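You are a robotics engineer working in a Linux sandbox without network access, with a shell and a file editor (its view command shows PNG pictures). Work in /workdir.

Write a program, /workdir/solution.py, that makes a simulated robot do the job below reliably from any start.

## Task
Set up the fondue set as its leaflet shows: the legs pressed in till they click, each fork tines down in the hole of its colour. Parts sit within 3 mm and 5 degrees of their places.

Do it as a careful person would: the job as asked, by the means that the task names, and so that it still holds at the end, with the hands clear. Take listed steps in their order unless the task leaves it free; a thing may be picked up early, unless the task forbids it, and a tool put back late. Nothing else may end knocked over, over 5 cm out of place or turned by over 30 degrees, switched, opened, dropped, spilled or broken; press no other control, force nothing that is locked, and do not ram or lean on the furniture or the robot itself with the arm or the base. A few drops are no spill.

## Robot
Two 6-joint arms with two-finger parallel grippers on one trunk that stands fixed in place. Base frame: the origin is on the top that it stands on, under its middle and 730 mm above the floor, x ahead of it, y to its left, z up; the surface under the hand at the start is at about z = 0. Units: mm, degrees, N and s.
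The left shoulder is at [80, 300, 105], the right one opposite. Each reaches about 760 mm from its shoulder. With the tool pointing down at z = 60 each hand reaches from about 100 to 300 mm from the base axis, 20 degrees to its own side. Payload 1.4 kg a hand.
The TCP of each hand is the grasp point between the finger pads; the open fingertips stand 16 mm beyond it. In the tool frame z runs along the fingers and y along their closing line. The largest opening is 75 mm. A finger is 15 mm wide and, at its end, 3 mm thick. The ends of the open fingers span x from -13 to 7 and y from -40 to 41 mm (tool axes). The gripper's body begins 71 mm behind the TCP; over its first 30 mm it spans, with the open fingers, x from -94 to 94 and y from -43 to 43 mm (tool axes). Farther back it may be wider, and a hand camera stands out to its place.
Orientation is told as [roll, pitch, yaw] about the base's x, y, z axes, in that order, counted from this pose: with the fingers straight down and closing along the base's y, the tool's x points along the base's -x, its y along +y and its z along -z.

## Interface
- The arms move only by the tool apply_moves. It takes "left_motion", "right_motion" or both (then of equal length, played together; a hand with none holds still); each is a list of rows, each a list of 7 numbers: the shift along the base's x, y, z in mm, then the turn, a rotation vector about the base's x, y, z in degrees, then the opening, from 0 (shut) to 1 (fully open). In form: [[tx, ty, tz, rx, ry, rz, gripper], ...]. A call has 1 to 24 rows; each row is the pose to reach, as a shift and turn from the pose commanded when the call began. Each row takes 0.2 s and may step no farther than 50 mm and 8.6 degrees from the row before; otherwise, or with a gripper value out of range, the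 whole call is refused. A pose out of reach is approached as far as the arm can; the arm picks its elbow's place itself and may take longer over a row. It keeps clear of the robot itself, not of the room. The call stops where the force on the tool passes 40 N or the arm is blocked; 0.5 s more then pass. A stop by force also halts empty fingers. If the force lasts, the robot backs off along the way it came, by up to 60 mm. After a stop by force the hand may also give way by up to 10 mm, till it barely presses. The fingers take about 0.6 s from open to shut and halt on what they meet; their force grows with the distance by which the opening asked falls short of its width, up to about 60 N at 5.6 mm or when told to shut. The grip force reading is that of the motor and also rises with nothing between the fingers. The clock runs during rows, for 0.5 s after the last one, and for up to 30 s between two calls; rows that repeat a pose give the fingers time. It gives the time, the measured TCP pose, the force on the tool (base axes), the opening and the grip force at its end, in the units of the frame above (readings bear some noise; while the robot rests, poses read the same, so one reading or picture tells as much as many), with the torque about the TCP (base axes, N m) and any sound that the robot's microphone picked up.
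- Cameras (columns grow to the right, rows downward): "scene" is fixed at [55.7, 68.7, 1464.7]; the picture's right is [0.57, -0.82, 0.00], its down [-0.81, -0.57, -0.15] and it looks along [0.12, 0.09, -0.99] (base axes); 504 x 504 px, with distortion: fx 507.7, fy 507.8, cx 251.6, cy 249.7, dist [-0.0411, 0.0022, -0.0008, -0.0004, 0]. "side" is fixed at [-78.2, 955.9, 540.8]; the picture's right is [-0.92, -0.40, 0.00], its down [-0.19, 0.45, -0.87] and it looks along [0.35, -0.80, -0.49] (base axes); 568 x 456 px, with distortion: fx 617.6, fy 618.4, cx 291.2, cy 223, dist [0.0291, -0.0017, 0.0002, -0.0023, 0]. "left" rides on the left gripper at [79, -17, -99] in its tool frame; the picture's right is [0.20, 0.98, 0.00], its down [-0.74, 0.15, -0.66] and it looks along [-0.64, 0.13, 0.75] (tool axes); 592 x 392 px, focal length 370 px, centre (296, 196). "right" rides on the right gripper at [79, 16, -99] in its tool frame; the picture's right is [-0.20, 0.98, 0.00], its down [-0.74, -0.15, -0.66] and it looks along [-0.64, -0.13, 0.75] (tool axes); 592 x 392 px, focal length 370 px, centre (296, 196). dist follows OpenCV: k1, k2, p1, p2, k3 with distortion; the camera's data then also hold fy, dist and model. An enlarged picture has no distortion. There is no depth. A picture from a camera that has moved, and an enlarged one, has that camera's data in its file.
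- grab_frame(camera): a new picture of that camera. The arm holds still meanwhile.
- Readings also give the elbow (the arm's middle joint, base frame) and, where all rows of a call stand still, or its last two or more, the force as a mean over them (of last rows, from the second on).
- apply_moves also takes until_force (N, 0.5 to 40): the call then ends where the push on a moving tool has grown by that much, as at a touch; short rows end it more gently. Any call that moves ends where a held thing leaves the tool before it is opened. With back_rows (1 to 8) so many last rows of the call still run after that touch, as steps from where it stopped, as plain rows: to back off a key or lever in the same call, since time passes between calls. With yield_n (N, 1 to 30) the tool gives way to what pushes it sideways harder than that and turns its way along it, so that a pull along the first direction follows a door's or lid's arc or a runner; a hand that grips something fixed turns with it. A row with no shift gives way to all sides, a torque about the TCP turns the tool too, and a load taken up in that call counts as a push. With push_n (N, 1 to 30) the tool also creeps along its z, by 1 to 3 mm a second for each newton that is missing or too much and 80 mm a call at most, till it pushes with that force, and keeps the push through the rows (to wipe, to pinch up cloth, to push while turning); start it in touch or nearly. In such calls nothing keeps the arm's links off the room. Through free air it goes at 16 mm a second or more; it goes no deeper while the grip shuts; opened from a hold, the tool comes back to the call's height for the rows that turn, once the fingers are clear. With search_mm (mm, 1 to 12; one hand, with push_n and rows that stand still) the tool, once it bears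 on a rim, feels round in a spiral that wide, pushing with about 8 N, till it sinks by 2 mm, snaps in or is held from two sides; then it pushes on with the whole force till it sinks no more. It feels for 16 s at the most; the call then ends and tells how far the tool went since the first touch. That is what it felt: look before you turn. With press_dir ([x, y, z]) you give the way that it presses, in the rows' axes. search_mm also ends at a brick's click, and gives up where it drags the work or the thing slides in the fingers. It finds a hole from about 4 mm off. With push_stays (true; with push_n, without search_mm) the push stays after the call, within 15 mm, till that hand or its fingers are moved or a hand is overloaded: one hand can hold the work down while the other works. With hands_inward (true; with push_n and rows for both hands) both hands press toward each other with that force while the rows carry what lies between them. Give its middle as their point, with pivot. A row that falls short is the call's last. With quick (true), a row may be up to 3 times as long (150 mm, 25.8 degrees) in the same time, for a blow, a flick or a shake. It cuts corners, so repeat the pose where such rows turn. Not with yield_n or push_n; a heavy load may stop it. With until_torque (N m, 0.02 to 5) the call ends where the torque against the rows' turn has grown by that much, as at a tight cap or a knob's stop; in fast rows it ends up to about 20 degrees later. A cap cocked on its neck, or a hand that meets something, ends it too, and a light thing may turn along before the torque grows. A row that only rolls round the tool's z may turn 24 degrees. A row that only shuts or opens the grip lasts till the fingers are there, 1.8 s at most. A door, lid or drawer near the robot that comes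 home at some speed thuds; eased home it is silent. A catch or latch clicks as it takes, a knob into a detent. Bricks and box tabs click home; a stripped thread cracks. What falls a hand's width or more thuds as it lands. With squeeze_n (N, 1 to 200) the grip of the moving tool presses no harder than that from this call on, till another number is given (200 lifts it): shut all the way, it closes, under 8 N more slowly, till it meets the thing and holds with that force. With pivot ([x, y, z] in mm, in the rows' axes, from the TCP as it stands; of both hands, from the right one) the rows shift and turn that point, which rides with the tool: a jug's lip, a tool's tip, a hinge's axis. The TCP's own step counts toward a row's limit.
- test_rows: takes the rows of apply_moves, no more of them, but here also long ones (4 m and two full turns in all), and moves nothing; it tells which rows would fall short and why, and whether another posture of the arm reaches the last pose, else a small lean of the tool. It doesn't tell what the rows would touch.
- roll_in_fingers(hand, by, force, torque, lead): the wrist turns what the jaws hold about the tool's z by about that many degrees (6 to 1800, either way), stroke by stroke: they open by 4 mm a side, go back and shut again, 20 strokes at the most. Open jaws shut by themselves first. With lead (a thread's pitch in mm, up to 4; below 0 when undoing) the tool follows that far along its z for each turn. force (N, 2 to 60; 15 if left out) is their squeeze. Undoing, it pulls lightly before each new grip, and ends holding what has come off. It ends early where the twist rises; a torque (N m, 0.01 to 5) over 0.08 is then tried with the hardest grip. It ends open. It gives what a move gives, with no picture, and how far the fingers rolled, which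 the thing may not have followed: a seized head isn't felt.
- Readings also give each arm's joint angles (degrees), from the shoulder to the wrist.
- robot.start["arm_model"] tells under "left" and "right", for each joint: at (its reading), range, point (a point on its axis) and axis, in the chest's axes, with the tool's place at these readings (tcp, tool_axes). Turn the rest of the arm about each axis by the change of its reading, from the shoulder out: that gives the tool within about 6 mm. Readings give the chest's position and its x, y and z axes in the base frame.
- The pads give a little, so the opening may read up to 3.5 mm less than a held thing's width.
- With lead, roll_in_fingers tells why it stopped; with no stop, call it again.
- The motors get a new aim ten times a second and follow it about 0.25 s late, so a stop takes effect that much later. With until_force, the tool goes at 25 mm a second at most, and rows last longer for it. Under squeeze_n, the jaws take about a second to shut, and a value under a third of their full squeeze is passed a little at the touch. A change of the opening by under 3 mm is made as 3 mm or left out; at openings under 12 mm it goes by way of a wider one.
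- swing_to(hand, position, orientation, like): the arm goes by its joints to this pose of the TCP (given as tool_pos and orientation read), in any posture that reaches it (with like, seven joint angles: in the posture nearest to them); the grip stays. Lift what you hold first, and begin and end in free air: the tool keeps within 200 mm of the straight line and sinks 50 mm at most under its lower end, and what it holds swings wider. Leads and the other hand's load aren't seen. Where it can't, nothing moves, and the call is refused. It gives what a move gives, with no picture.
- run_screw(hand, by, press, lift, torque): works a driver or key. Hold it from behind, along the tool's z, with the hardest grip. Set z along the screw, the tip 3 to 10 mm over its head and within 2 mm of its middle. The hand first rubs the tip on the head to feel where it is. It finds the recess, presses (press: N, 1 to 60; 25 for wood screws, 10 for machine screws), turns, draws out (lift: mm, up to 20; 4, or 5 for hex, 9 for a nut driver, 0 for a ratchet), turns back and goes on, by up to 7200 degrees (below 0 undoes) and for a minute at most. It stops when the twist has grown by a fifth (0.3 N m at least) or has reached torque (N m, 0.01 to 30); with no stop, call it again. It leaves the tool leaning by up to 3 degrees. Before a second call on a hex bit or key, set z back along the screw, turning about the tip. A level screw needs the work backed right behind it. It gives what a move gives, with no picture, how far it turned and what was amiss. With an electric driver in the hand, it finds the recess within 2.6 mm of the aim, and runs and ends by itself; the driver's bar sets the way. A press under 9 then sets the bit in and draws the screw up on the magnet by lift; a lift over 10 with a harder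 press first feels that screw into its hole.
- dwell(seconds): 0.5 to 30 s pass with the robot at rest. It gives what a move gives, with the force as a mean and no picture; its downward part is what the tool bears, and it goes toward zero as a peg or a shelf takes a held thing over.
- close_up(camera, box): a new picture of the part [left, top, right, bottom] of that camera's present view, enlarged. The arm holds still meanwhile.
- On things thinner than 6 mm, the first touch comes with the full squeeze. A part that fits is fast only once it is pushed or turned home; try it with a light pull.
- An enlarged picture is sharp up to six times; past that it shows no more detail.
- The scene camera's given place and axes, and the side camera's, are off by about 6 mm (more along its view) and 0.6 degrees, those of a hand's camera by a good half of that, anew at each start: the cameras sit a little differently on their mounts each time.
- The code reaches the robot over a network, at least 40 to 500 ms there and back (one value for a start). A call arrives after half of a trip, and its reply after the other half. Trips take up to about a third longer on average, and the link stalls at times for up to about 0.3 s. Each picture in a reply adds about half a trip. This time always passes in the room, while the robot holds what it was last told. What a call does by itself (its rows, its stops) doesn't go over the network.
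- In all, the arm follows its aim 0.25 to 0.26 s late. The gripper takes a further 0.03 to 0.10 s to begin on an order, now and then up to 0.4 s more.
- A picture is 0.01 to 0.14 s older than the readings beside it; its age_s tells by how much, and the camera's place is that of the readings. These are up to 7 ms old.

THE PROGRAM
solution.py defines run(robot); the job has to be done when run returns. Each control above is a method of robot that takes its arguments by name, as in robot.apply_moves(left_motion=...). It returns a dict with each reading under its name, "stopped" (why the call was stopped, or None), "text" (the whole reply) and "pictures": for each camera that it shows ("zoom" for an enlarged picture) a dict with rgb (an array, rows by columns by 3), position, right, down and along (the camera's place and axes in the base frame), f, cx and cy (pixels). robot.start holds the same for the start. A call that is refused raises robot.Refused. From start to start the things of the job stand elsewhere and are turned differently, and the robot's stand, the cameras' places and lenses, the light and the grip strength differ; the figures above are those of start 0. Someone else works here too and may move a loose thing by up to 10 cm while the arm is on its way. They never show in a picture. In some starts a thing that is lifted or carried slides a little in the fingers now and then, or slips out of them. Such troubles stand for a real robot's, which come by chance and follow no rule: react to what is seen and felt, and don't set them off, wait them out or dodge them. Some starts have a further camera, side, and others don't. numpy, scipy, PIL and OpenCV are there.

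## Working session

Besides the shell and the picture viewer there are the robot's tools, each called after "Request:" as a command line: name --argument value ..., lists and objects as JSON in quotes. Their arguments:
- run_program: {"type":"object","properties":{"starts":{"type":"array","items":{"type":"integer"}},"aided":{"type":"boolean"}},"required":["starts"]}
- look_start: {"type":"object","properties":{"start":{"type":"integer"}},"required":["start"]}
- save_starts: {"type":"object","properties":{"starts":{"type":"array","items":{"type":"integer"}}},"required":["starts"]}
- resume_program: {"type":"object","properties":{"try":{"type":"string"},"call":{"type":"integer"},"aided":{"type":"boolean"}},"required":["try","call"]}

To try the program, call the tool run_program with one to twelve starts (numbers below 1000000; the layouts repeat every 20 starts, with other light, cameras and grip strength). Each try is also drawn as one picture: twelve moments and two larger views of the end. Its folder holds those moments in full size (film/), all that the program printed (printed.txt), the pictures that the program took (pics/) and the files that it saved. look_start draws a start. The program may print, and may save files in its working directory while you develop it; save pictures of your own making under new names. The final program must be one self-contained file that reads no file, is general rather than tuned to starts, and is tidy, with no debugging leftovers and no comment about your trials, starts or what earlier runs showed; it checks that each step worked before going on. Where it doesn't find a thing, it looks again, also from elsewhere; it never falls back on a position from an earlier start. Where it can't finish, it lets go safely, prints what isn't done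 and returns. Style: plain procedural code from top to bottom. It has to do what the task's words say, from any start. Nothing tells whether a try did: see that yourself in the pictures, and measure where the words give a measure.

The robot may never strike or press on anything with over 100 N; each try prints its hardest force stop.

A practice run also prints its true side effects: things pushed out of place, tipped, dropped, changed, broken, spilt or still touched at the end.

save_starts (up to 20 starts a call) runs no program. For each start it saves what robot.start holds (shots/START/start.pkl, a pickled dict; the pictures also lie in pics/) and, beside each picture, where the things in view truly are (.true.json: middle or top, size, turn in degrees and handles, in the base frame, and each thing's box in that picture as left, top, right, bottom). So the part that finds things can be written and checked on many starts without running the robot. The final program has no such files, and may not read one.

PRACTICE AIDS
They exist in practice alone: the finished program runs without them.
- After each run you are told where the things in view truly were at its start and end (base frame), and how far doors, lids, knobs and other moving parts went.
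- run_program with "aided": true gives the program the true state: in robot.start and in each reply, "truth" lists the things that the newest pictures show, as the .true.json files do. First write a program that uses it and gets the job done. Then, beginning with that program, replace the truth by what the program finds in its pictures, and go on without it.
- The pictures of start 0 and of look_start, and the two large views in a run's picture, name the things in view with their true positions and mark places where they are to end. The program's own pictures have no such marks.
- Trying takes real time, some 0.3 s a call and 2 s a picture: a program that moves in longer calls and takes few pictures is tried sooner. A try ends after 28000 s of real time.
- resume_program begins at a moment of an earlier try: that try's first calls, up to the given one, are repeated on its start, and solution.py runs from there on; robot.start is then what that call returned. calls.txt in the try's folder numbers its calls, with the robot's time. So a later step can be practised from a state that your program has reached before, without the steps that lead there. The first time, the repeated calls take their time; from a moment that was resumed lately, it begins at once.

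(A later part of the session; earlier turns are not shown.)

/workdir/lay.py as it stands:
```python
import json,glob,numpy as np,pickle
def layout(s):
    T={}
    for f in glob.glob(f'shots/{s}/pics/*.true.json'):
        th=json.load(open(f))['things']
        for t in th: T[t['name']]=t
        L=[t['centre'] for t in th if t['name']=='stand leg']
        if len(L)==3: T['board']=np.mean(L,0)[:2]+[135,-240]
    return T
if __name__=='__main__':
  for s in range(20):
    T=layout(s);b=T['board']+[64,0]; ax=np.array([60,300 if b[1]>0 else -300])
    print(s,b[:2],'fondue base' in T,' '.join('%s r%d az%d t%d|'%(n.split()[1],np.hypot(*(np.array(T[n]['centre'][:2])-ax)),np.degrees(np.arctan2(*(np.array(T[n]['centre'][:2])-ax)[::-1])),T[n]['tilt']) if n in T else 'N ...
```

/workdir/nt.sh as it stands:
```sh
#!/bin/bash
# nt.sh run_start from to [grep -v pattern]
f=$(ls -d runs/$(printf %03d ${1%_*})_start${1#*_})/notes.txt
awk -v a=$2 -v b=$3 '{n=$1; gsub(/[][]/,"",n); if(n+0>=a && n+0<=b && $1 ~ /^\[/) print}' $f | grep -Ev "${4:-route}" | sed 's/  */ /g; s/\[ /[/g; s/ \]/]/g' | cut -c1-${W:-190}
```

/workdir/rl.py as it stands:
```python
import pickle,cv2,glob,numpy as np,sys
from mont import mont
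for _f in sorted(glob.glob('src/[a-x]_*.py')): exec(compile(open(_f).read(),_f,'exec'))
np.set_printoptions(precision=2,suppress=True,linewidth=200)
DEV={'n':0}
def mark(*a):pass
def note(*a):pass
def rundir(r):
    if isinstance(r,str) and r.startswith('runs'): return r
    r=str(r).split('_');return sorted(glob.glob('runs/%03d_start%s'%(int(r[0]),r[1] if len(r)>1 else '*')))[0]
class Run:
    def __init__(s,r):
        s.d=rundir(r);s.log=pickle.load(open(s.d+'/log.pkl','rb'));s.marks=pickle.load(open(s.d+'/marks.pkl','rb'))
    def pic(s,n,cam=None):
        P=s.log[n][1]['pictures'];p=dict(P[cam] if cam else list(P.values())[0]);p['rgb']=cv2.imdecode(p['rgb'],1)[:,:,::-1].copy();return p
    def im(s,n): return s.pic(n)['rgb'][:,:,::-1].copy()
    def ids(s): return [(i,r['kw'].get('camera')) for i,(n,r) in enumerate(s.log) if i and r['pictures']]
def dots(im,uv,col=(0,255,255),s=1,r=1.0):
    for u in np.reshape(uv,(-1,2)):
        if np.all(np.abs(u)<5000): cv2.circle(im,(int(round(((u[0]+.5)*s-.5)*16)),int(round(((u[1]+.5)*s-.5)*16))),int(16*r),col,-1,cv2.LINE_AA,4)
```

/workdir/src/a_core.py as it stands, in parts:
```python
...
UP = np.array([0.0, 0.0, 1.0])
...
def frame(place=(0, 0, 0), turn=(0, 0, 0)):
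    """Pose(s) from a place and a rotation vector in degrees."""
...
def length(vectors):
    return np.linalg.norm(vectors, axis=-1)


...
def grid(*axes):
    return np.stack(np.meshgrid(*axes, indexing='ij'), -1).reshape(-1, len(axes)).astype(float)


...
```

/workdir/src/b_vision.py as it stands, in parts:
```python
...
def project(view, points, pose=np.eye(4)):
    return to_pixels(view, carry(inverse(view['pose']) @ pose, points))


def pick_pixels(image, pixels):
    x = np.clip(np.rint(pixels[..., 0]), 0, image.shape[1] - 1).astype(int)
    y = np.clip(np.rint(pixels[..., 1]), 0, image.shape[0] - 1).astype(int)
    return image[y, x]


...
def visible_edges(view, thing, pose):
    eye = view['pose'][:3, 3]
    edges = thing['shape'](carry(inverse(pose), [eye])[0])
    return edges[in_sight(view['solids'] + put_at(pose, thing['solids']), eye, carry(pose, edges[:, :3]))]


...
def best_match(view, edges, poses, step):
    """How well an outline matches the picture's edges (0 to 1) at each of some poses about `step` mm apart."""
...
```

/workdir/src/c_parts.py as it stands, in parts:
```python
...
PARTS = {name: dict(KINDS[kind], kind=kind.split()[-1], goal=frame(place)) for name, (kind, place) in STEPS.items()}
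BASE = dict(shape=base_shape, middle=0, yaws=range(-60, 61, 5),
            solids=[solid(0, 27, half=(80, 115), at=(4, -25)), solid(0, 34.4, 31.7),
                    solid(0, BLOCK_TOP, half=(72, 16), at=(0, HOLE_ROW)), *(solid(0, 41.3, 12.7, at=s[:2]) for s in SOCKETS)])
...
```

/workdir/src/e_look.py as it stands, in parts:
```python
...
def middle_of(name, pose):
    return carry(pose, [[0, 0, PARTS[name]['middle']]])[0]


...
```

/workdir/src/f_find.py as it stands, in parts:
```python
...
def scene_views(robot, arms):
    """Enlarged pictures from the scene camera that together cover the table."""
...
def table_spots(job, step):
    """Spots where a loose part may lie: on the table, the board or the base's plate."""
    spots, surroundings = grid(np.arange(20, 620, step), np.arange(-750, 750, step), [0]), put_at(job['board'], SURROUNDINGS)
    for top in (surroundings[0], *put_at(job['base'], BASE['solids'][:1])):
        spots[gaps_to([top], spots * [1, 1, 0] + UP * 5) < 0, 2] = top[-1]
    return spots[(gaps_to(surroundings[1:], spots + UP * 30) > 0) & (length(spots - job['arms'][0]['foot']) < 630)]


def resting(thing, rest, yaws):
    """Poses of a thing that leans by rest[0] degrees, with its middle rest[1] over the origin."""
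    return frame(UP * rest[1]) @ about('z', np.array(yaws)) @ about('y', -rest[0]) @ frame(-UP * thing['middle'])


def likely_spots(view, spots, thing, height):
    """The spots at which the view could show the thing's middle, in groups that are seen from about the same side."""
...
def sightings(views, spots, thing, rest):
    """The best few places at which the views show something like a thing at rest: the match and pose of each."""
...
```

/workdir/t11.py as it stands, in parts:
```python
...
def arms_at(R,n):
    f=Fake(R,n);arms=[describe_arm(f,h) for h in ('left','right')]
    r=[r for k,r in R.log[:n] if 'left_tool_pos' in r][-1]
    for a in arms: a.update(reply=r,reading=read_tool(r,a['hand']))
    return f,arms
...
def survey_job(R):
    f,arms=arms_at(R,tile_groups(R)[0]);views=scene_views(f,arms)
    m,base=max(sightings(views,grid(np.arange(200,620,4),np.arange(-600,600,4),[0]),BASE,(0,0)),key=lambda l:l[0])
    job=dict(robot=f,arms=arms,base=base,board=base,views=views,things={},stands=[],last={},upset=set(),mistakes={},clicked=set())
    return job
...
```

View /workdir/v/a.png

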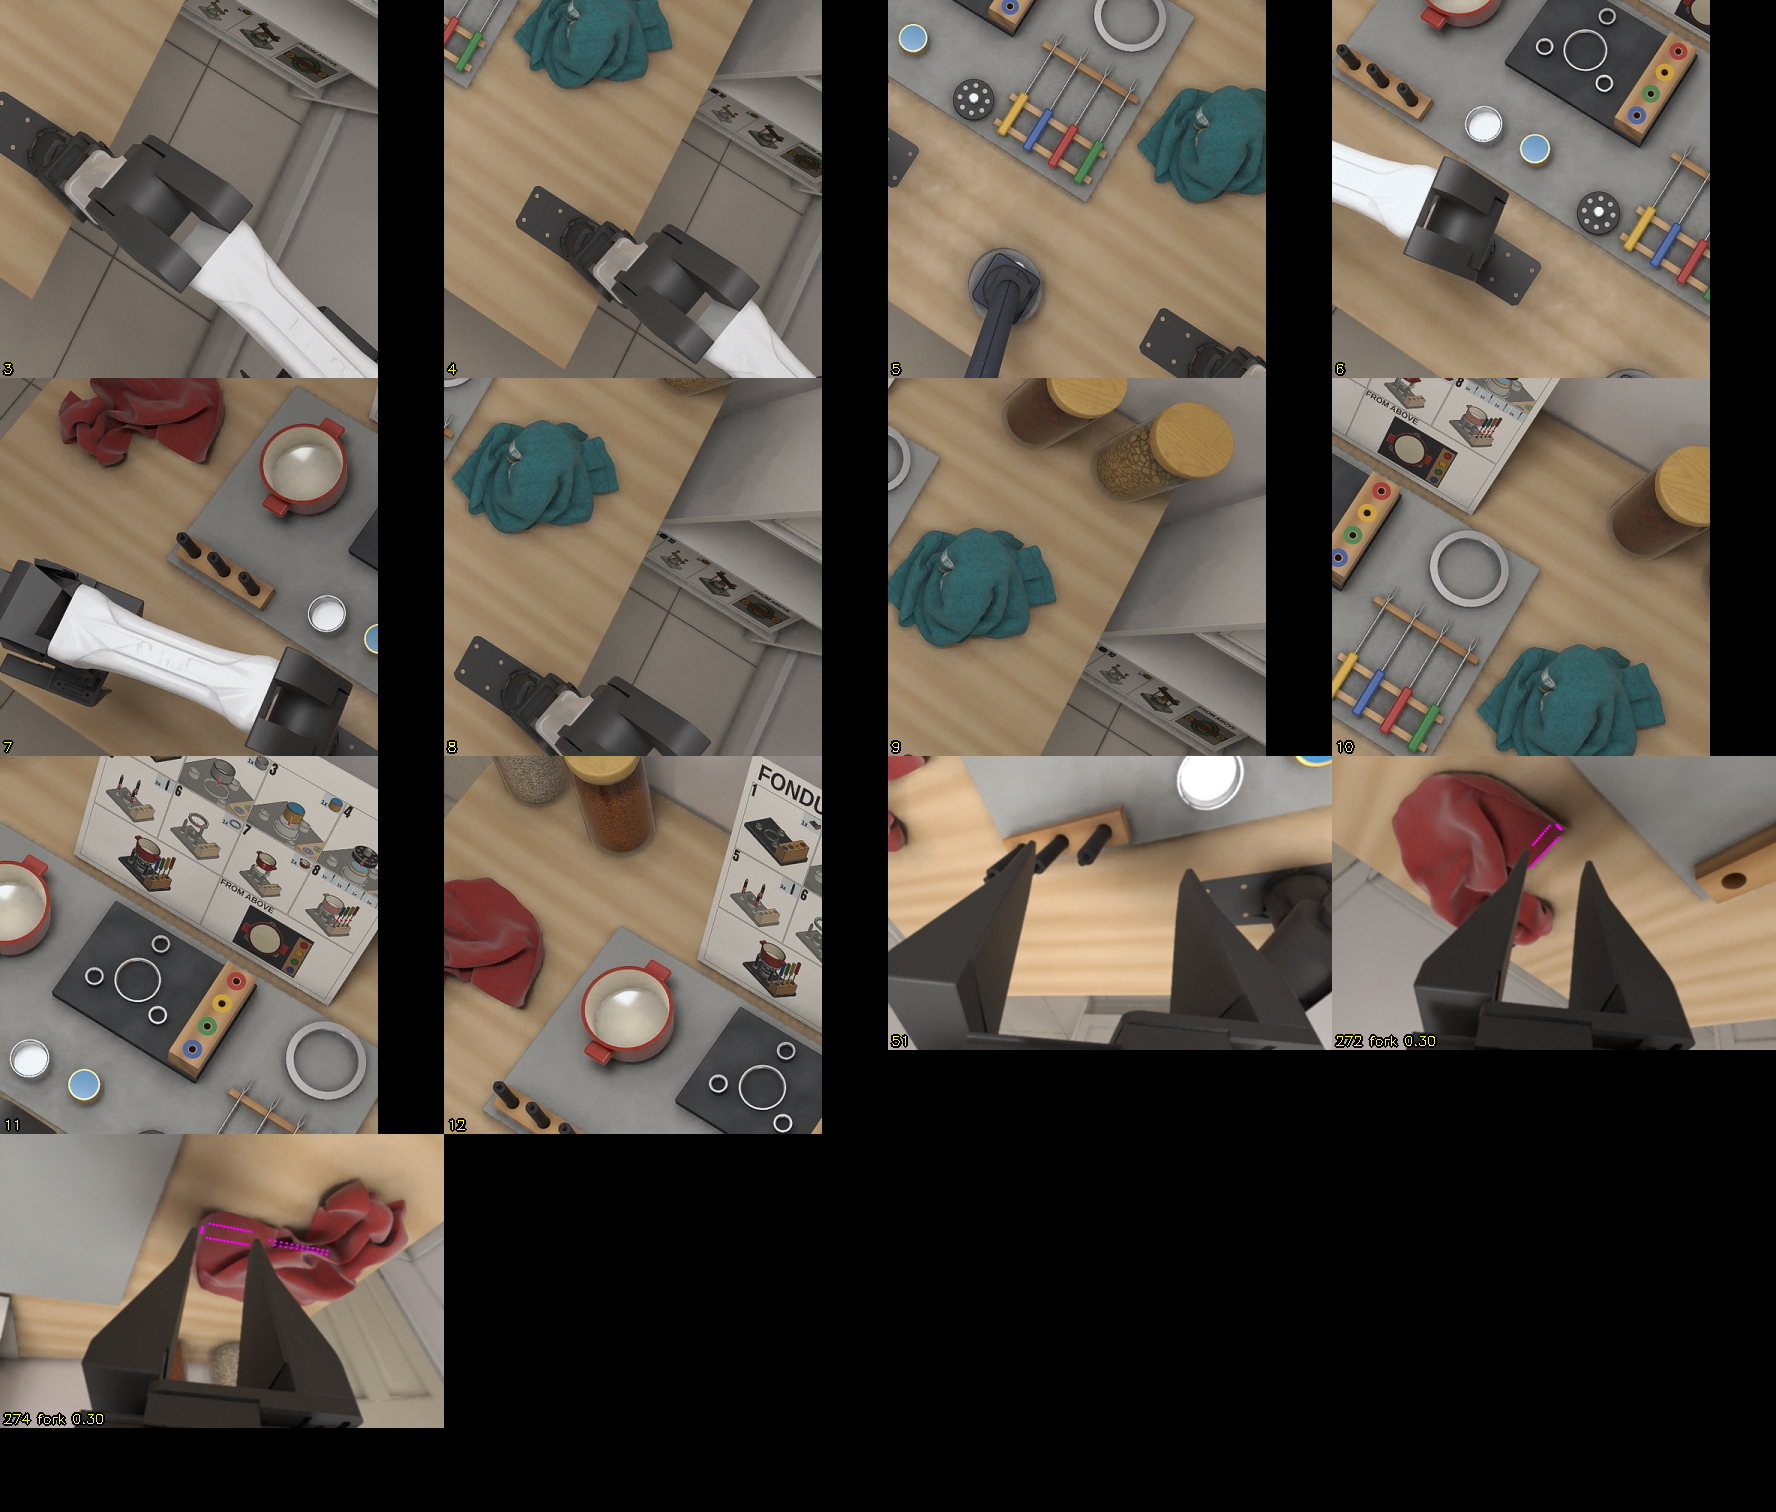

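```bash
cd /workdir && cat > t17.py <<'EOF'
from t11 import *
for a in sys.argv[1:]:
    R=Run(a);f,arms=arms_at(R,3);views=scene_views(f,arms)
    tr=[t for t in R.log[0][1]['truth'] if t['name']=='fondue fork'];tr.sort(key=lambda t:t['centre'][1]);out=[]
    m,base=max(sightings(views,grid(np.arange(200,620,4),np.arange(-600,600,4),[0]),BASE,(0,0)),key=lambda l:l[0])
    b=[t for t in R.log[0][1]['truth'] if t['name']=='fondue base']
    for c,t in zip(('green','red','blue','yellow'),tr):
        p=np.array(t['centre'])-[51,0,0]+(base[:3,3]-np.array(b[0]['centre'])-[-4,25,0])*[1,1,0] if b else np.array(t['centre'])-[51,0,0]
        v=min(views,key=lambda v:np.abs(v['target']-p)[:2].max());th=PARTS[c+' fork']
        hues=np.clip(128+100*np.log(v['rgb']+25)@th['hue'],0,255).astype(np.uint8);med=cv2.medianBlur(hues,51)
        px=project(v,p+grid([0],np.arange(-6,7,2),[0]));i=pick_pixels(hues,px).argmax()
        out.append('%s h%d m%d rgb%s clear%d'%(c[0],pick_pixels(hues,px)[i],pick_pixels(med,px)[i],pick_pixels(v['rgb'],px)[i].astype(int),pick_pixels(v['clear'],px)[i]))
    print(a,*out,sep=' | ')
EOF
python3 t17.py 18_69 18_63 18_70 18_72 18_57 17_42 17_5 17_51
```

```text
18_69 | g h158 m127 rgb[ 59 107  63] clear1 | r h188 m138 rgb[126  47  43] clear1 | b h174 m126 rgb[ 51  74 122] clear1 | y h191 m136 rgb[159 128  52] clear1
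18_63 | g h163 m127 rgb[ 69 133  72] clear1 | r h197 m147 rgb[169  58  52] clear1 | b h177 m123 rgb[ 65  95 155] clear1 | y h209 m146 rgb[198 156  49] clear1
18_70 | g h163 m127 rgb[ 58 114  60] clear1 | r h197 m146 rgb[153  51  44] clear1 | b h178 m123 rgb[ 54  82 137] clear1 | y h213 m155 rgb[193 153  45] clear0
18_72 | g h161 m126 rgb[ 67 126  71] clear1 | r h193 m148 rgb[168  61  57] clear1 | b h176 m125 rgb[ 67  96 157] clear1 | y h206 m156 rgb[208 164  56] clear1
18_57 | g h163 m126 rgb[ 58 115  61] clear1 | r h196 m149 rgb[150  51  45] clear1 | b h177 m123 rgb[ 50  74 126] clear1 | y h211 m158 rgb[185 145  43] clear1
17_42 | g h163 m125 rgb[ 67 128  67] clear1 | r h204 m147 rgb[187  58  50] clear1 | b h180 m120 rgb[ 69 108 172] clear1 | y h228 m158 rgb[253 205  49] clear1
17_5 | g h171 m128 rgb[ 67 148  77] clear1 | r h204 m145 rgb[178  54  49] clear1 | b h189 m129 rgb[ 56  94 167] clear1 | y h217 m150 rgb[202 162  44] clear0
17_51 | g h167 m126 rgb[ 75 151  80] clear1 | r h205 m145 rgb[196  60  54] clear1 | b h185 m123 rgb[ 66 103 180] clear1 | y h223 m149 rgb[237 183  48] clear1
```

```bash
cd /workdir && cat > t18.py <<'EOF'
from t11 import *
R=Run('18_69');job=survey_job(R);views=job['views'];part=PARTS['red fork'];spots=table_spots(job,4)
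print(job['base'][:3,3])
for i,v in enumerate(views):
    for near in likely_spots(v,spots,part,17):
        k=(length(near[:,:2]-[202,44])<10).sum()
        if k: print(i,len(near),k,near.mean(0))
for m,p in sightings(views,spots,part,(90,17)): print(round(m,2),middle_of('red fork',p),p[:3,2])
v=views[2]
for x in (196,200,204,208):
  for y in (40,44,48):
    pose=frame([x,y,10])@resting(part,(90,17),[0])[0];e=visible_edges(v,part,pose);print(x,y,len(e),best_match(v,e,pose[None],4),best_match(v,e[::len(e)//14+1],pose[None],4),end='; ')
  print()
EOF
python3 t18.py
```

```text
[373.45 328.93   0.  ]
2 181 16 [230.34  75.04  10.  ]
0.21 [384.   612.16  27.  ] [ 0.98 -0.18  0.  ]
0.46 [295.3  223.93  44.  ] [ 0.04 -1.    0.  ]
0.21 [333.08 597.75  27.  ] [0.82 0.58 0.  ]
0.5 [352.   192.83  44.  ] [-1.    0.02  0.  ]
0.25 [432.52 528.29  27.  ] [0.42 0.91 0.  ]
0.24 [437.9 554.9  27. ] [-0.31  0.95  0.  ]
0.21 [384.   612.15  27.  ] [ 0.98 -0.18  0.  ]
0.47 [314.22 193.23  44.  ] [-1.    0.02  0.  ]
196 40 66 [0.3] [0.16]; 196 44 66 [0.35] [0.2]; 196 48 66 [0.09] [0.01]; 
200 40 66 [0.31] [0.17]; 200 44 66 [0.4] [0.28]; 200 48 66 [0.11] [0.06]; 
204 40 66 [0.3] [0.23]; 204 44 66 [0.43] [0.34]; 204 48 66 [0.13] [0.1]; 
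208 40 66 [0.24] [0.14]; 208 44 66 [0.35] [0.27]; 208 48 66 [0.08] [0.04]; 
```

```bash
cd /workdir && cat >> t18.py <<'EOF'
for near in likely_spots(v,spots,part,17):
    k=length(near[:,:2]-[202,44])<30
    if k.any(): print(near[k][:,:2].astype(int).tolist())
print(project(v,[[204,44,27]]),v['target'],pick_pixels(v['clear'],project(v,[[204,44,27]])))
im=np.uint8(v['rgb'][:,:,::-1]).copy();im[v['clear']==0,2]=250
for near in likely_spots(v,spots,part,17): dots(im,project(v,near+UP*17),(0,255,255),1,.6)
cv2.imwrite('v/a.png',cv2.resize(im,None,fx=2,fy=2))
EOF
python3 t18.py | tail -3
```

```text
208 40 66 [0.24] [0.14]; 208 44 66 [0.35] [0.27]; 208 48 66 [0.08] [0.04]; 
[[176, 38], [176, 42], [176, 46], [176, 50], [180, 38], [180, 42], [180, 46], [180, 50], [184, 38], [184, 42], [184, 46], [184, 50], [188, 38], [188, 42], [188, 46], [188, 50], [192, 38], [192, 42], [192, 46], [192, 50], [196, 38], [196, 42], [196, 46], [196, 50], [200, 38], [200, 42], [200, 46], [200, 50], [204, 38], [204, 42], [204, 46], [204, 50], [208, 38], [208, 42], [208, 46], [208, 50], [212, 38], [212, 42], [212, 46], [212, 50], [216, 38], [216, 42], [216, 46], [216, 50], [220, 38], [220, 42], [220, 46], [220, 50], [224, 38], [224, 42], [224, 46], [224, 50], [228, 38], [228, 42], [228, 46], [228, 50]]
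[[235.94 188.9 ]] [170.   0.  20.] [1]
```

```bash
cd /workdir && cat > t18.py <<'EOF'
from t11 import *
R=Run('18_69');job=survey_job(R);views=job['views'];thing=PARTS['red fork'];spots=table_spots(job,4);rest=(90,17);found=[]
for i,view in enumerate(views):
    for near in likely_spots(view, spots, thing, rest[1]):
        for turn in resting(thing, rest, range(0, 360, 8)):
            poses, edges = frame(near) @ turn, visible_edges(view, thing, frame(near.mean(0)) @ turn)
            poses = poses[np.argsort(-best_match(view, edges[::len(edges) // 14 + 1], poses, 4))[:100]]
            found += zip(best_match(view, edges, poses, 4), poses, [i] * len(poses))
ms=[]
for s,p,i in sorted(found,key=lambda e:-e[0]):
    m=middle_of('red fork',p)
    if all(length(m-o)>15 for o in ms): ms.append(m);print(round(s,2),m,p[:3,2],i)
    if len(ms)>22: break
EOF
python3 t18.py
```

```text
0.39 [376. 610.  27.] [ 0.98 -0.21  0.  ] 9
0.37 [300. 222.  44.] [ 0.1  -0.99  0.  ] 3
0.36 [332. 594.  27.] [0.81 0.59 0.  ] 9
0.36 [360. 194.  44.] [-1.  0.  0.] 8
0.36 [428. 526.  27.] [0.37 0.93 0.  ] 9
0.35 [436. 554.  27.] [-0.31  0.95  0.  ] 9
0.35 [392. 606.  27.] [ 0.98 -0.21  0.  ] 9
0.35 [308. 194.  44.] [-1.  0.  0.] 3
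0.34 [420. 510.  27.] [0.72 0.69 0.  ] 9
0.33 [308.  14.  27.] [-0.03 -1.    0.  ] 2
0.32 [428. 574.  27.] [-0.56  0.83  0.  ] 9
0.31 [400. 494.  27.] [0.81 0.59 0.  ] 9
0.3 [448. 222.  44.] [-0.03 -1.    0.  ] 8
0.29 [416. 590.  27.] [-0.67  0.74  0.  ] 9
0.29 [320. 582.  27.] [0.72 0.69 0.  ] 4
0.29 [448. 206.  44.] [-0.03 -1.    0.  ] 8
0.28 [352. 606.  27.] [0.88 0.47 0.  ] 9
0.28 [204.  42.  27.] [-1.  0.  0.] 2
0.28 [296. 694.  17.] [ 0.1  -0.99  0.  ] 4
0.26 [312. 550.  27.] [0.1  0.99 0.  ] 4
0.26 [192. 494.  27.] [-0.03 -1.    0.  ] 4
0.24 [192. 542.  27.] [-0.03 -1.    0.  ] 4
0.24 [212. 122.  27.] [-1.  0.  0.] 2
```

```bash
cd /workdir && for d in runs/018_*; do echo "$d: $(grep -E 'evidence .* fork' $d/notes.txt | awk '{print $3,$5,$6,$7,$8}' | tr -d '[],' | awk '{printf "%s %s/%s(%s,%s); ", substr($1,1,1),$2,$3,$4,$5}')"; done | cut -c1-520; grep -hE "part .* fork 2" runs/018_*/notes.txt | awk '{print int($6*20)/20}' | sort -n | uniq -c | tr '\n' ' '
```

```text
runs/018_start57: r 0.64/0.47(66,63); r 0.59/0.31(47,64); r 0.45/0.74(58,58); y 0.4/0.54(60,63); y 0.27/0.39(47,53); y 0.38/0.71(58,58); g 0.52/0.51(62,62); g 0.29/0.4(61,); g 0.66/0.67(60,60); b 0.48/0.51(61,62); b 0.36/0.39(49,50); b 0.54/0.64(60,60); 
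runs/018_start61: r 0.6/0.34(65,66); r 0.43/0.17(66,65); r 0.63/0.73(60,45); y 0.46/0.66(66,65); y 0.35/0.35(54,66); y 0.54/0.72(66,63); y 0.63/0.52(47,56); y 0.58/0.63(56,45); g 0.48/0.59(66,62); g 0.28/0.35(65,66); g 0.52/0.7(60,); b 0.43/0.64(66,65); b 0.38/0.39(60,66); b 0.55/0.61(66,64); b 0.65/0.42(47,56); b 0.44/0.58(58,49); 
runs/018_start63: r 0.59/0.54(66,63); r 0.53/0.28(47,63); r 0.5/0.74(57,58); y 0.6/0.6(66,66); y 0.51/0.36(57,66); y 0.48/0.69(59,60); g 0.54/0.58(60,63); g 0.35/0.25(54,64); g 0.65/0.63(58,58); b 0.6/0.55(59,56); b 0.45/0.27(58,54); b 0.62/60(,); 
runs/018_start67: r 0.48/0.5(63,); r 0.29/0.44(63,47); r 0.53/0.77(58,58); y 0.42/0.63(66,52); y 0.22/0.52(65,47); y 0.39/0.68(60,59); g 0.51/0.53(66,64); g 0.28/0.39(65,48); g 0.66/0.64(60,60); b 0.52/0.61(65,65); b 0.46/0.37(48,66); b 0.5/0.57(58,52); 
runs/018_start68: r 0.66/0.46(66,66); r 0.4/0.37(66,47); r 0.48/0.76(58,58); y 0.44/0.63(66,59); y 0.29/0.52(60,46); y 0.48/0.62(60,60); g 0.45/0.5(66,); g 0.31/0.3(58,); g 0.63/0.69(60,60); b 0.71/0.59(66,64); b 0.59/0.4(55,); b 0.53/0.64(60,60); 
runs/018_start69: r 0.49/0.09(29,54); 
runs/018_start70: r 0.49/0.45(56,60); r 0.48/0.18(49,65); r 0.61/0.84(58,50); y 0.31/0.33(60,60); y 0.47/0.61(65,66); y 0.29/0.57(65,45); y 0.49/0.62(60,60); g 0.45/0.53(59,57); g 0.61/0.67(58,58); b 0.6/0.57(64,60); b 0.48/0.36(55,54); b 0.46/0.58(60,54); 
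runs/018_start72: r 0.56/0.51(66,66); r 0.46/0.31(47,66); r 0.51/0.75(55,58); y 0.32/0.62(64,65); y 0.35/0.42(52,66); y 0.48/0.64(53,58); g 0.46/0.44(66,58); g 0.29/0.3(58,); g 0.62/0.65(58,53); b 0.52/0.43(66,62); b 0.36/0.35(55,49); b 0.52/0.66(60,60); 
      1 -0.05      14 0       5 0.05       4 0.1       3 0.15       9 0.2       6 0.25       6 0.3       9 0.35      11 0.4       8 0.45       9 0.5      22 0.55      18 0.6      25 0.65      12 0.7       1 0.75 
```

```bash
cd /workdir && W=170 ./nt.sh 18_70 100 190 'route|viewp|evid' | cut -c1-175 | grep -v "play right"; python3 slides.py 18 2>&1 | head -20
```

```text
[100] play left 4 253.30 at [368.16 312.72 86.88] lag [-0.45 0.2 0.07] F [0.7, -1.1, 0.9] w 41.00 52.80 
[100] bring 13 [-0.5 -0.1 13.11 -0.2 0.08 -0.35]
[101] play left 5 255.00 at [368.77 312.36 71.82] lag [0.15 -0.2 0.] F [-0.6, -0.1, -0.1] w 41.00 53.80 
[101] bring -2 [0.17 -0.25 -1.96 -0.19 0.08 -0.35]
[102] play left 2 256.00 at [368.76 312.73 72.03] lag [0.16 0.2 -0.8] F [-0.4, 0.0, -0.3] w 41.00 53.20 
[102] bring -1 [0.02 0.1 -1.75 -0.19 0.1 0.05]
[104] play left 2 257.40 at [368.77 312.33 72.24] lag [0.16 -0.2 -0.6] F [0.2, -1.1, 1.4] w 53.00 0.00 
[105] play left 6 259.30 at [368.54 311.94 113.88] lag [-0.06 -0.6 -0.95] F [-1.7, 0.0, -1.6] w 53.00 0.00 
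[106] play left 3 261.70 at [330.14 304.13 132.67] lag [-0.18 0.02 -0.16] F [-2.4, 1.1, -2.8] w 53.00 0.00 
[108] play left 20 266.60 at [365.63 340.39 138.64] lag [-0.68 0.7 1.41] F [-2.2, -0.1, -2.1] w 53.00 0.00 
[109] base 0.98 [0.4 0.38 0.34 0.19 -0.29 0.01]
[109] base 0.98 [-0.53 -0.21 0.01 0.27 -0.15 -0.1]
[109] part tin 2 0.84 0.79 [0.32 1.5 -1.64 0.22 0.31 0.] [368.05 314.6 31.71]
[109] in place? tin [0.27 1.92 0.01] [-0.04 0.39 0.]
[110] play left 9 270.60 at [225.95 221.06 95.71] lag [0.26 0.29 0.14] F [4.7, 0.2, 0.6] w 53.00 0.00 
[112] play left 13 274.00 at [172.87 194.61 101.52] lag [-0.74 2.22 -0.25] F [2.3, -0.1, 1.3] w 53.00 0.00 
[113] part lid 2 0.05 0.11 [0.7 -11.18 10. 3.25 8.31 -16.81] [202.58 172.68 20.18]
[113] part lid 2 0.10 0.10 [17.37 21.11 -3.58 24.39 -0.89 -44.6] [223.79 209.3 7.7]
[114] play left 23 281.20 at [28.02 482.11 207.54] lag [1.12 -2.2 0.14] F [0.6, -2.4, -3.1] w 53.00 0.00 
[125] leads lid 0.50 0.15[253. 199. 25.]0 0.11[264. 218. 25.]0 0.10[259. 254. 25.]0
[126] play left 19 296.20 at [247.03 294.12 205.79] lag [-0.66 -0.97 -0.56] F [-1.4, -0.3, -1.2] w 53.00 0.00 
[128] play left 13 304.70 at [161.93 124.14 190.] lag [1.99 -2.79 0.05] F [1.9, -0.2, 1.4] w 53.00 0.10 
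[129] leads lid 0.56 0.94[234. 225. 25.]0 0.22[248. 249. 25.]0 0.21[261. 232. 25.]0
[130] play left 6 310.10 at [238.04 200.93 103.77] lag [-0.53 1.98 -0.02] F [-0.1, -1.1, 0.1] w 53.00 0.10 
[132] play left 12 313.40 at [201.82 225.3 101.27] lag [-0.29 -0.99 -0.53] F [2.0, -0.3, 1.1] w 53.00 0.10 
[133] part lid 2 0.79 0.57 [-1.69 1.97 2.53 -1.37 0.62 0.63] [232.05 226.6 12.54]
[133] in place? lid [-135.71 -85.72 -36.16] [-1.11 1.02 0.01]
[133] grasp lid [32, 0] 0.99 1.00
[134] play left 4 315.90 at [231.31 226.09 107.45] lag [-1.01 -0.89 -0.11] F [-2.3, 1.4, -0.9] w 33.90 0.00 
[135] part lid 1 0.98 0.94 [2.84 1.06 -3.32 -0.02 0.03 0.07] [235.05 228.01 9.21]
[136] play left 6 318.30 at [235.58 228.75 75.36] lag [0.41 0.81 1.09] F [-0.9, 0.2, 2.0] w 33.90 0.10 
[137] part lid 1 0.99 0.98 [-0.08 0.1 -0.07 -0.02 0.04 0.06] [234.96 228.11 9.14]
[138] play left 6 320.70 at [235.05 228.41 43.77] lag [-0.04 0.31 -0.42] F [-0.9, -0.1, 1.1] w 33.90 0.00 
[139] play left 2 321.90 at [234.85 228.31 43.38] lag [-0.24 0.21 -0.82] F [-0.8, 0.4, 1.7] w 14.20 52.80 
[140] play left 7 323.90 at [235.35 228.23 87.52] lag [0.27 0.12 -1.66] F [-1.6, 2.2, -1.3] w 14.20 52.50 
[141] held lid near [0.49 0.38 0.15 -0.18 0.07 0.15] gain 1.00 0.94 [0.51 0.37 0.1 -0.22 0.11 0.14]
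[141] place lid 36 1.00 [367.91 312.65 48.7 0. 0. 40.08]
[142] play left 10 327.30 at [367.87 313.84 119.15] lag [-0.33 1.63 0.] F [5.3, 0.0, 1.7] w 14.20 53.40 
[143] held lid near [-0.14 0.04 0.19 -0.01 0. 0.22] gain 1.00 0.91 [-0.13 0.05 0.18 0.03 0. 0.25]
[144] play left 5 329.60 at [368.17 311.62 105.39] lag [-0.02 -0.67 0.21] F [0.8, 0.5, 0.7] w 14.20 53.00 
[144] bring 22 [-0.55 -0.38 22.26 0.18 0.2 -0.09]
[145] held lid near [-0.01 0.05 -0.12 0.15 0.12 0.41] gain 1.00 0.89 [0.02 0.06 -0.18 0.26 0.13 0.48]
[145] base 0.82 [0.02 -0. -0.06 0.01 -0.06 -0.1]
[146] play left 3 331.60 at [368.13 312.05 99.9] lag [0.03 -0.23 -0.25] F [-4.3, 0.3, -1.0] w 14.20 53.20 
[146] bring 17 [-0.25 -0.07 16.83 0.21 0.25 0.13]
[148] play left 4 333.20 at [368.27 312.87 90.62] lag [0.16 0.65 0.57] F [0.5, -1.0, 0.7] w 14.20 52.40 
[148] bring 7 [0.57 0.25 7.54 -0.17 -0.09 0.22]
[149] play left 4 334.60 at [367.83 313.38 86.95] lag [-0.3 1.21 5.98] F [2.2, -1.7, 16.8] w 14.60 52.80 
[149] bring -2 [0.74 0.87 3.88 -0.27 -0.39 0.32]
[149] FAILED lid the lid doesn't go down
[150] play left 9 337.10 at [368.11 313.58 141.53] lag [0.28 0.21 -0.41] F [-2.2, -0.4, -1.7] w 14.60 52.90 
[150] place lid 36 1.00 [367.91 312.65 48.7 0. 0. 40.08]
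[151] play left 2 338.20 at [367.96 313.36 120.48] lag [-0.23 1.13 1.4] F [-0.2, 0.1, 1.2] w 14.60 53.50 
[152] held lid near [-0.45 -0.04 0.02 -0.33 1.55 1.78] gain 1.03 0.90 [-0.48 -0.1 -0.07 -0.32 1.79 2.03]
[153] play left 5 340.40 at [367.95 311.43 104.63] lag [-0.22 -0.87 -0.49] F [-1.6, 0.6, -0.5] w 14.60 52.60 
[153] bring 22 [-0.69 -0.49 21.49 0. -0.04 0.01]
[154] held lid near [-0.45 -0.06 -0.02 -0.3 1.58 1.84] gain 1.02 0.85 [-0.48 -0.1 -0.1 -0.26 1.84 2.09]
[154] base 0.76 [-0.1 0.36 -0.28 0.05 -0.05 -0.1]
[161] base 0.91 [-0.78 0.42 -1.07 -0.04 -0.13 0.14]
[161] base 0.99 [-0.35 1.68 -1.33 -0.05 0.08 0.05]
[161] part lid 2 0.77 0.89 [-1.38 -0.43 0.23 -0.04 2.26 1.5] [367.87 311.44 70.37]
[162] play left 3 362.00 at [367.09 312.3 98.6] lag [0.33 -0.43 -1.6] F [4.2, -0.5, 1.5] w 14.60 52.50 
[162] bring 17 [0. -0.4 15.42 0.16 0.01 0.]
[164] play left 4 363.60 at [367.14 312.93 90.9] lag [0.36 0.24 0.72] F [1.3, -0.2, 0.4] w 14.60 52.90 
[164] bring 7 [0.48 0.03 7.71 0.1 -0.07 0.1]
[165] play left 4 365.10 at [366.6 312.85 87.14] lag [-0.2 0.21 6.03] F [1.8, -1.2, 15.0] w 14.60 53.50 
[165] bring -2 [0.16 0.2 3.96 -0.07 -0.32 0.2]
[165] FAILED lid the lid doesn't go down
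[166] play left 9 367.50 at [367. 312.84 142.76] lag [0.38 0.01 0.59] F [-5.9, 0.0, -4.6] w 14.60 53.00 
[166] place lid 36 0.99 [367.91 312.65 48.7 0. 0. 40.08]
[167] play left 2 368.60 at [366.69 312.61 118.41] lag [-0.08 -0.05 -0.78] F [4.4, 0.7, 1.0] w 14.60 53.00 
[168] held lid near [0.57 0.28 -0.31 -0.53 0.87 1.33] gain 1.02 0.88 [0.59 0.26 -0.4 -0.48 1.02 1.44]
[169] play left 5 370.90 at [367.4 312.02 106.28] lag [0.62 -0.65 1.12] F [0.2, 0.2, 0.9] w 14.60 52.90 
[169] bring 22 [0.11 -1.01 23.1 -0.19 -0.06 -0.07]
[170] held lid near [0.74 0.25 -0.62 -0.31 0.98 1.4] gain 1.01 0.87 [0.66 0.27 -0.56 -0.19 1.28 1.56]
[170] base 0.79 [-0.15 0.9 -0.14 -0.02 -0.02 -0.01]
[177] base 0.96 [0.17 1.16 -1.35 -0.14 0.15 -0.02]
[177] base 0.85 [2.11 1.01 -0.75 0.05 -0.14 -0.07]
[177] part lid 2 0.74 0.90 [0.08 -0.49 0.45 0.07 1.05 1.] [368.01 311.08 71.81]
[178] play left 3 395.00 at [366.85 313.21 100.68] lag [0.09 0.03 -0.04] F [2.0, -0.9, 1.1] w 14.40 52.80 
[178] bring 17 [-0.07 0.16 17.03 0.3 0.26 0.38]
[180] play left 4 396.60 at [366.19 314.02 89.44] lag [-0.58 0.9 -1.23] F [2.8, -0.5, 1.2] w 14.40 53.00 
[180] bring 7 [0.01 1.01 5.8 -0.04 0.12 0.44]
[181] play left 4 398.10 at [366.03 314.29 82.08] lag [-0.74 1.17 0.49] F [3.5, 0.3, 3.6] w 14.40 53.00 
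[181] bring -2 [0.27 1.31 -1.56 -0.05 -0.24 0.47]
[183] play left 2 399.50 at [365.62 313.82 81.18] lag [-1.14 0.67 -0.41] F [1.5, -0.3, 2.9] w 26.40 0.00 
[184] play left 6 401.30 at [366.21 314.5 123.23] lag [-0.55 1.37 -0.35] F [-1.3, -0.8, -2.5] w 26.40 0.00 
[185] play left 4 403.80 at [318.3 304.52 139.45] lag [-0.14 0.26 -1.06] F [2.5, 1.9, 0.2] w 26.40 0.10 
[187] play left 18 408.30 at [358.6 337.82 151.88] lag [-0.21 -1.44 0.84] F [-1.9, 1.1, -1.4] w 26.40 0.10 
[188] base 0.95 [0.82 0.28 0.22 0.18 -0.23 0.]
[188] base 0.99 [-0.51 0.32 -0.09 0.32 -0.22 -0.04]
[188] part lid 2 0.81 0.85 [0.24 -0.81 0.82 -0.17 0.08 -1.33] [367.52 312.98 47.96]
[188] in place? lid [-0.43 0.35 -0.74] [-0.13 -0.07 -0.]
[189] play left 18 414.20 at [145.71 515.06 140.03] lag [-0.01 1.44 0.87] F [-1.2, -1.3, -2.4] w 26.40 0.10 
57
   fuel tin@80 80:[0 0 0] t18 82:[-3 0 0] t1 84:[-3 0 0] t1
   burner lid@108 108:[0 0 0] t0 110:[-3 0 0] t1 112:[-3 0 0] t0
   pot ring@209 209:[0 0 0] t0 211:[-2 1 -1] t0 213:[-2 4 -1] t0
   fondue fork@283 283:[0 0 0] t90 286:[3 1 -1] t1 288:[2 0 0] t1
   fondue fork@437 437:[0 0 0] t90 440:[3 0 -1] t1 442:[3 1 -2] t1
61
   fuel tin@87 87:[0 0 0] t0 90:[3 -1 1] t1 92:[3 -2 0] t1
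   burner lid@122 122:[0 0 0] t0 125:[2 -3 0] t0 127:[1 -3 0] t0
63
   stand leg@194 194:[0 0 0] t0 197:[1 3 -2] t0
   fondue fork@450 450:[0 0 0] t88 453:[-4 2 4] t5 455:[-4 2 3] t5
67
   burner cup@52 52:[0 0 0] t0 54:[1 -2 -2] t1 56:[1 -3 -2] t1
   stand leg@135 135:[0 0 0] t0 138:[-2 3 1] t0
   stand leg@183 183:[0 0 0] t1 186:[-3 3 1] t0
   fondue fork@277 277:[0 0 0] t90 280:[0 0 -3] t1 282:[0 0 -3] t1
   fondue fork@389 389:[0 0 0] t90 392:[1 -1 -4] t1 394:[0 -1 -4] t0
   fondue fork@448 448:[0 0 0] t90 451:[0 -1 -4] t0 453:[-1 0 -3] t0
68
```

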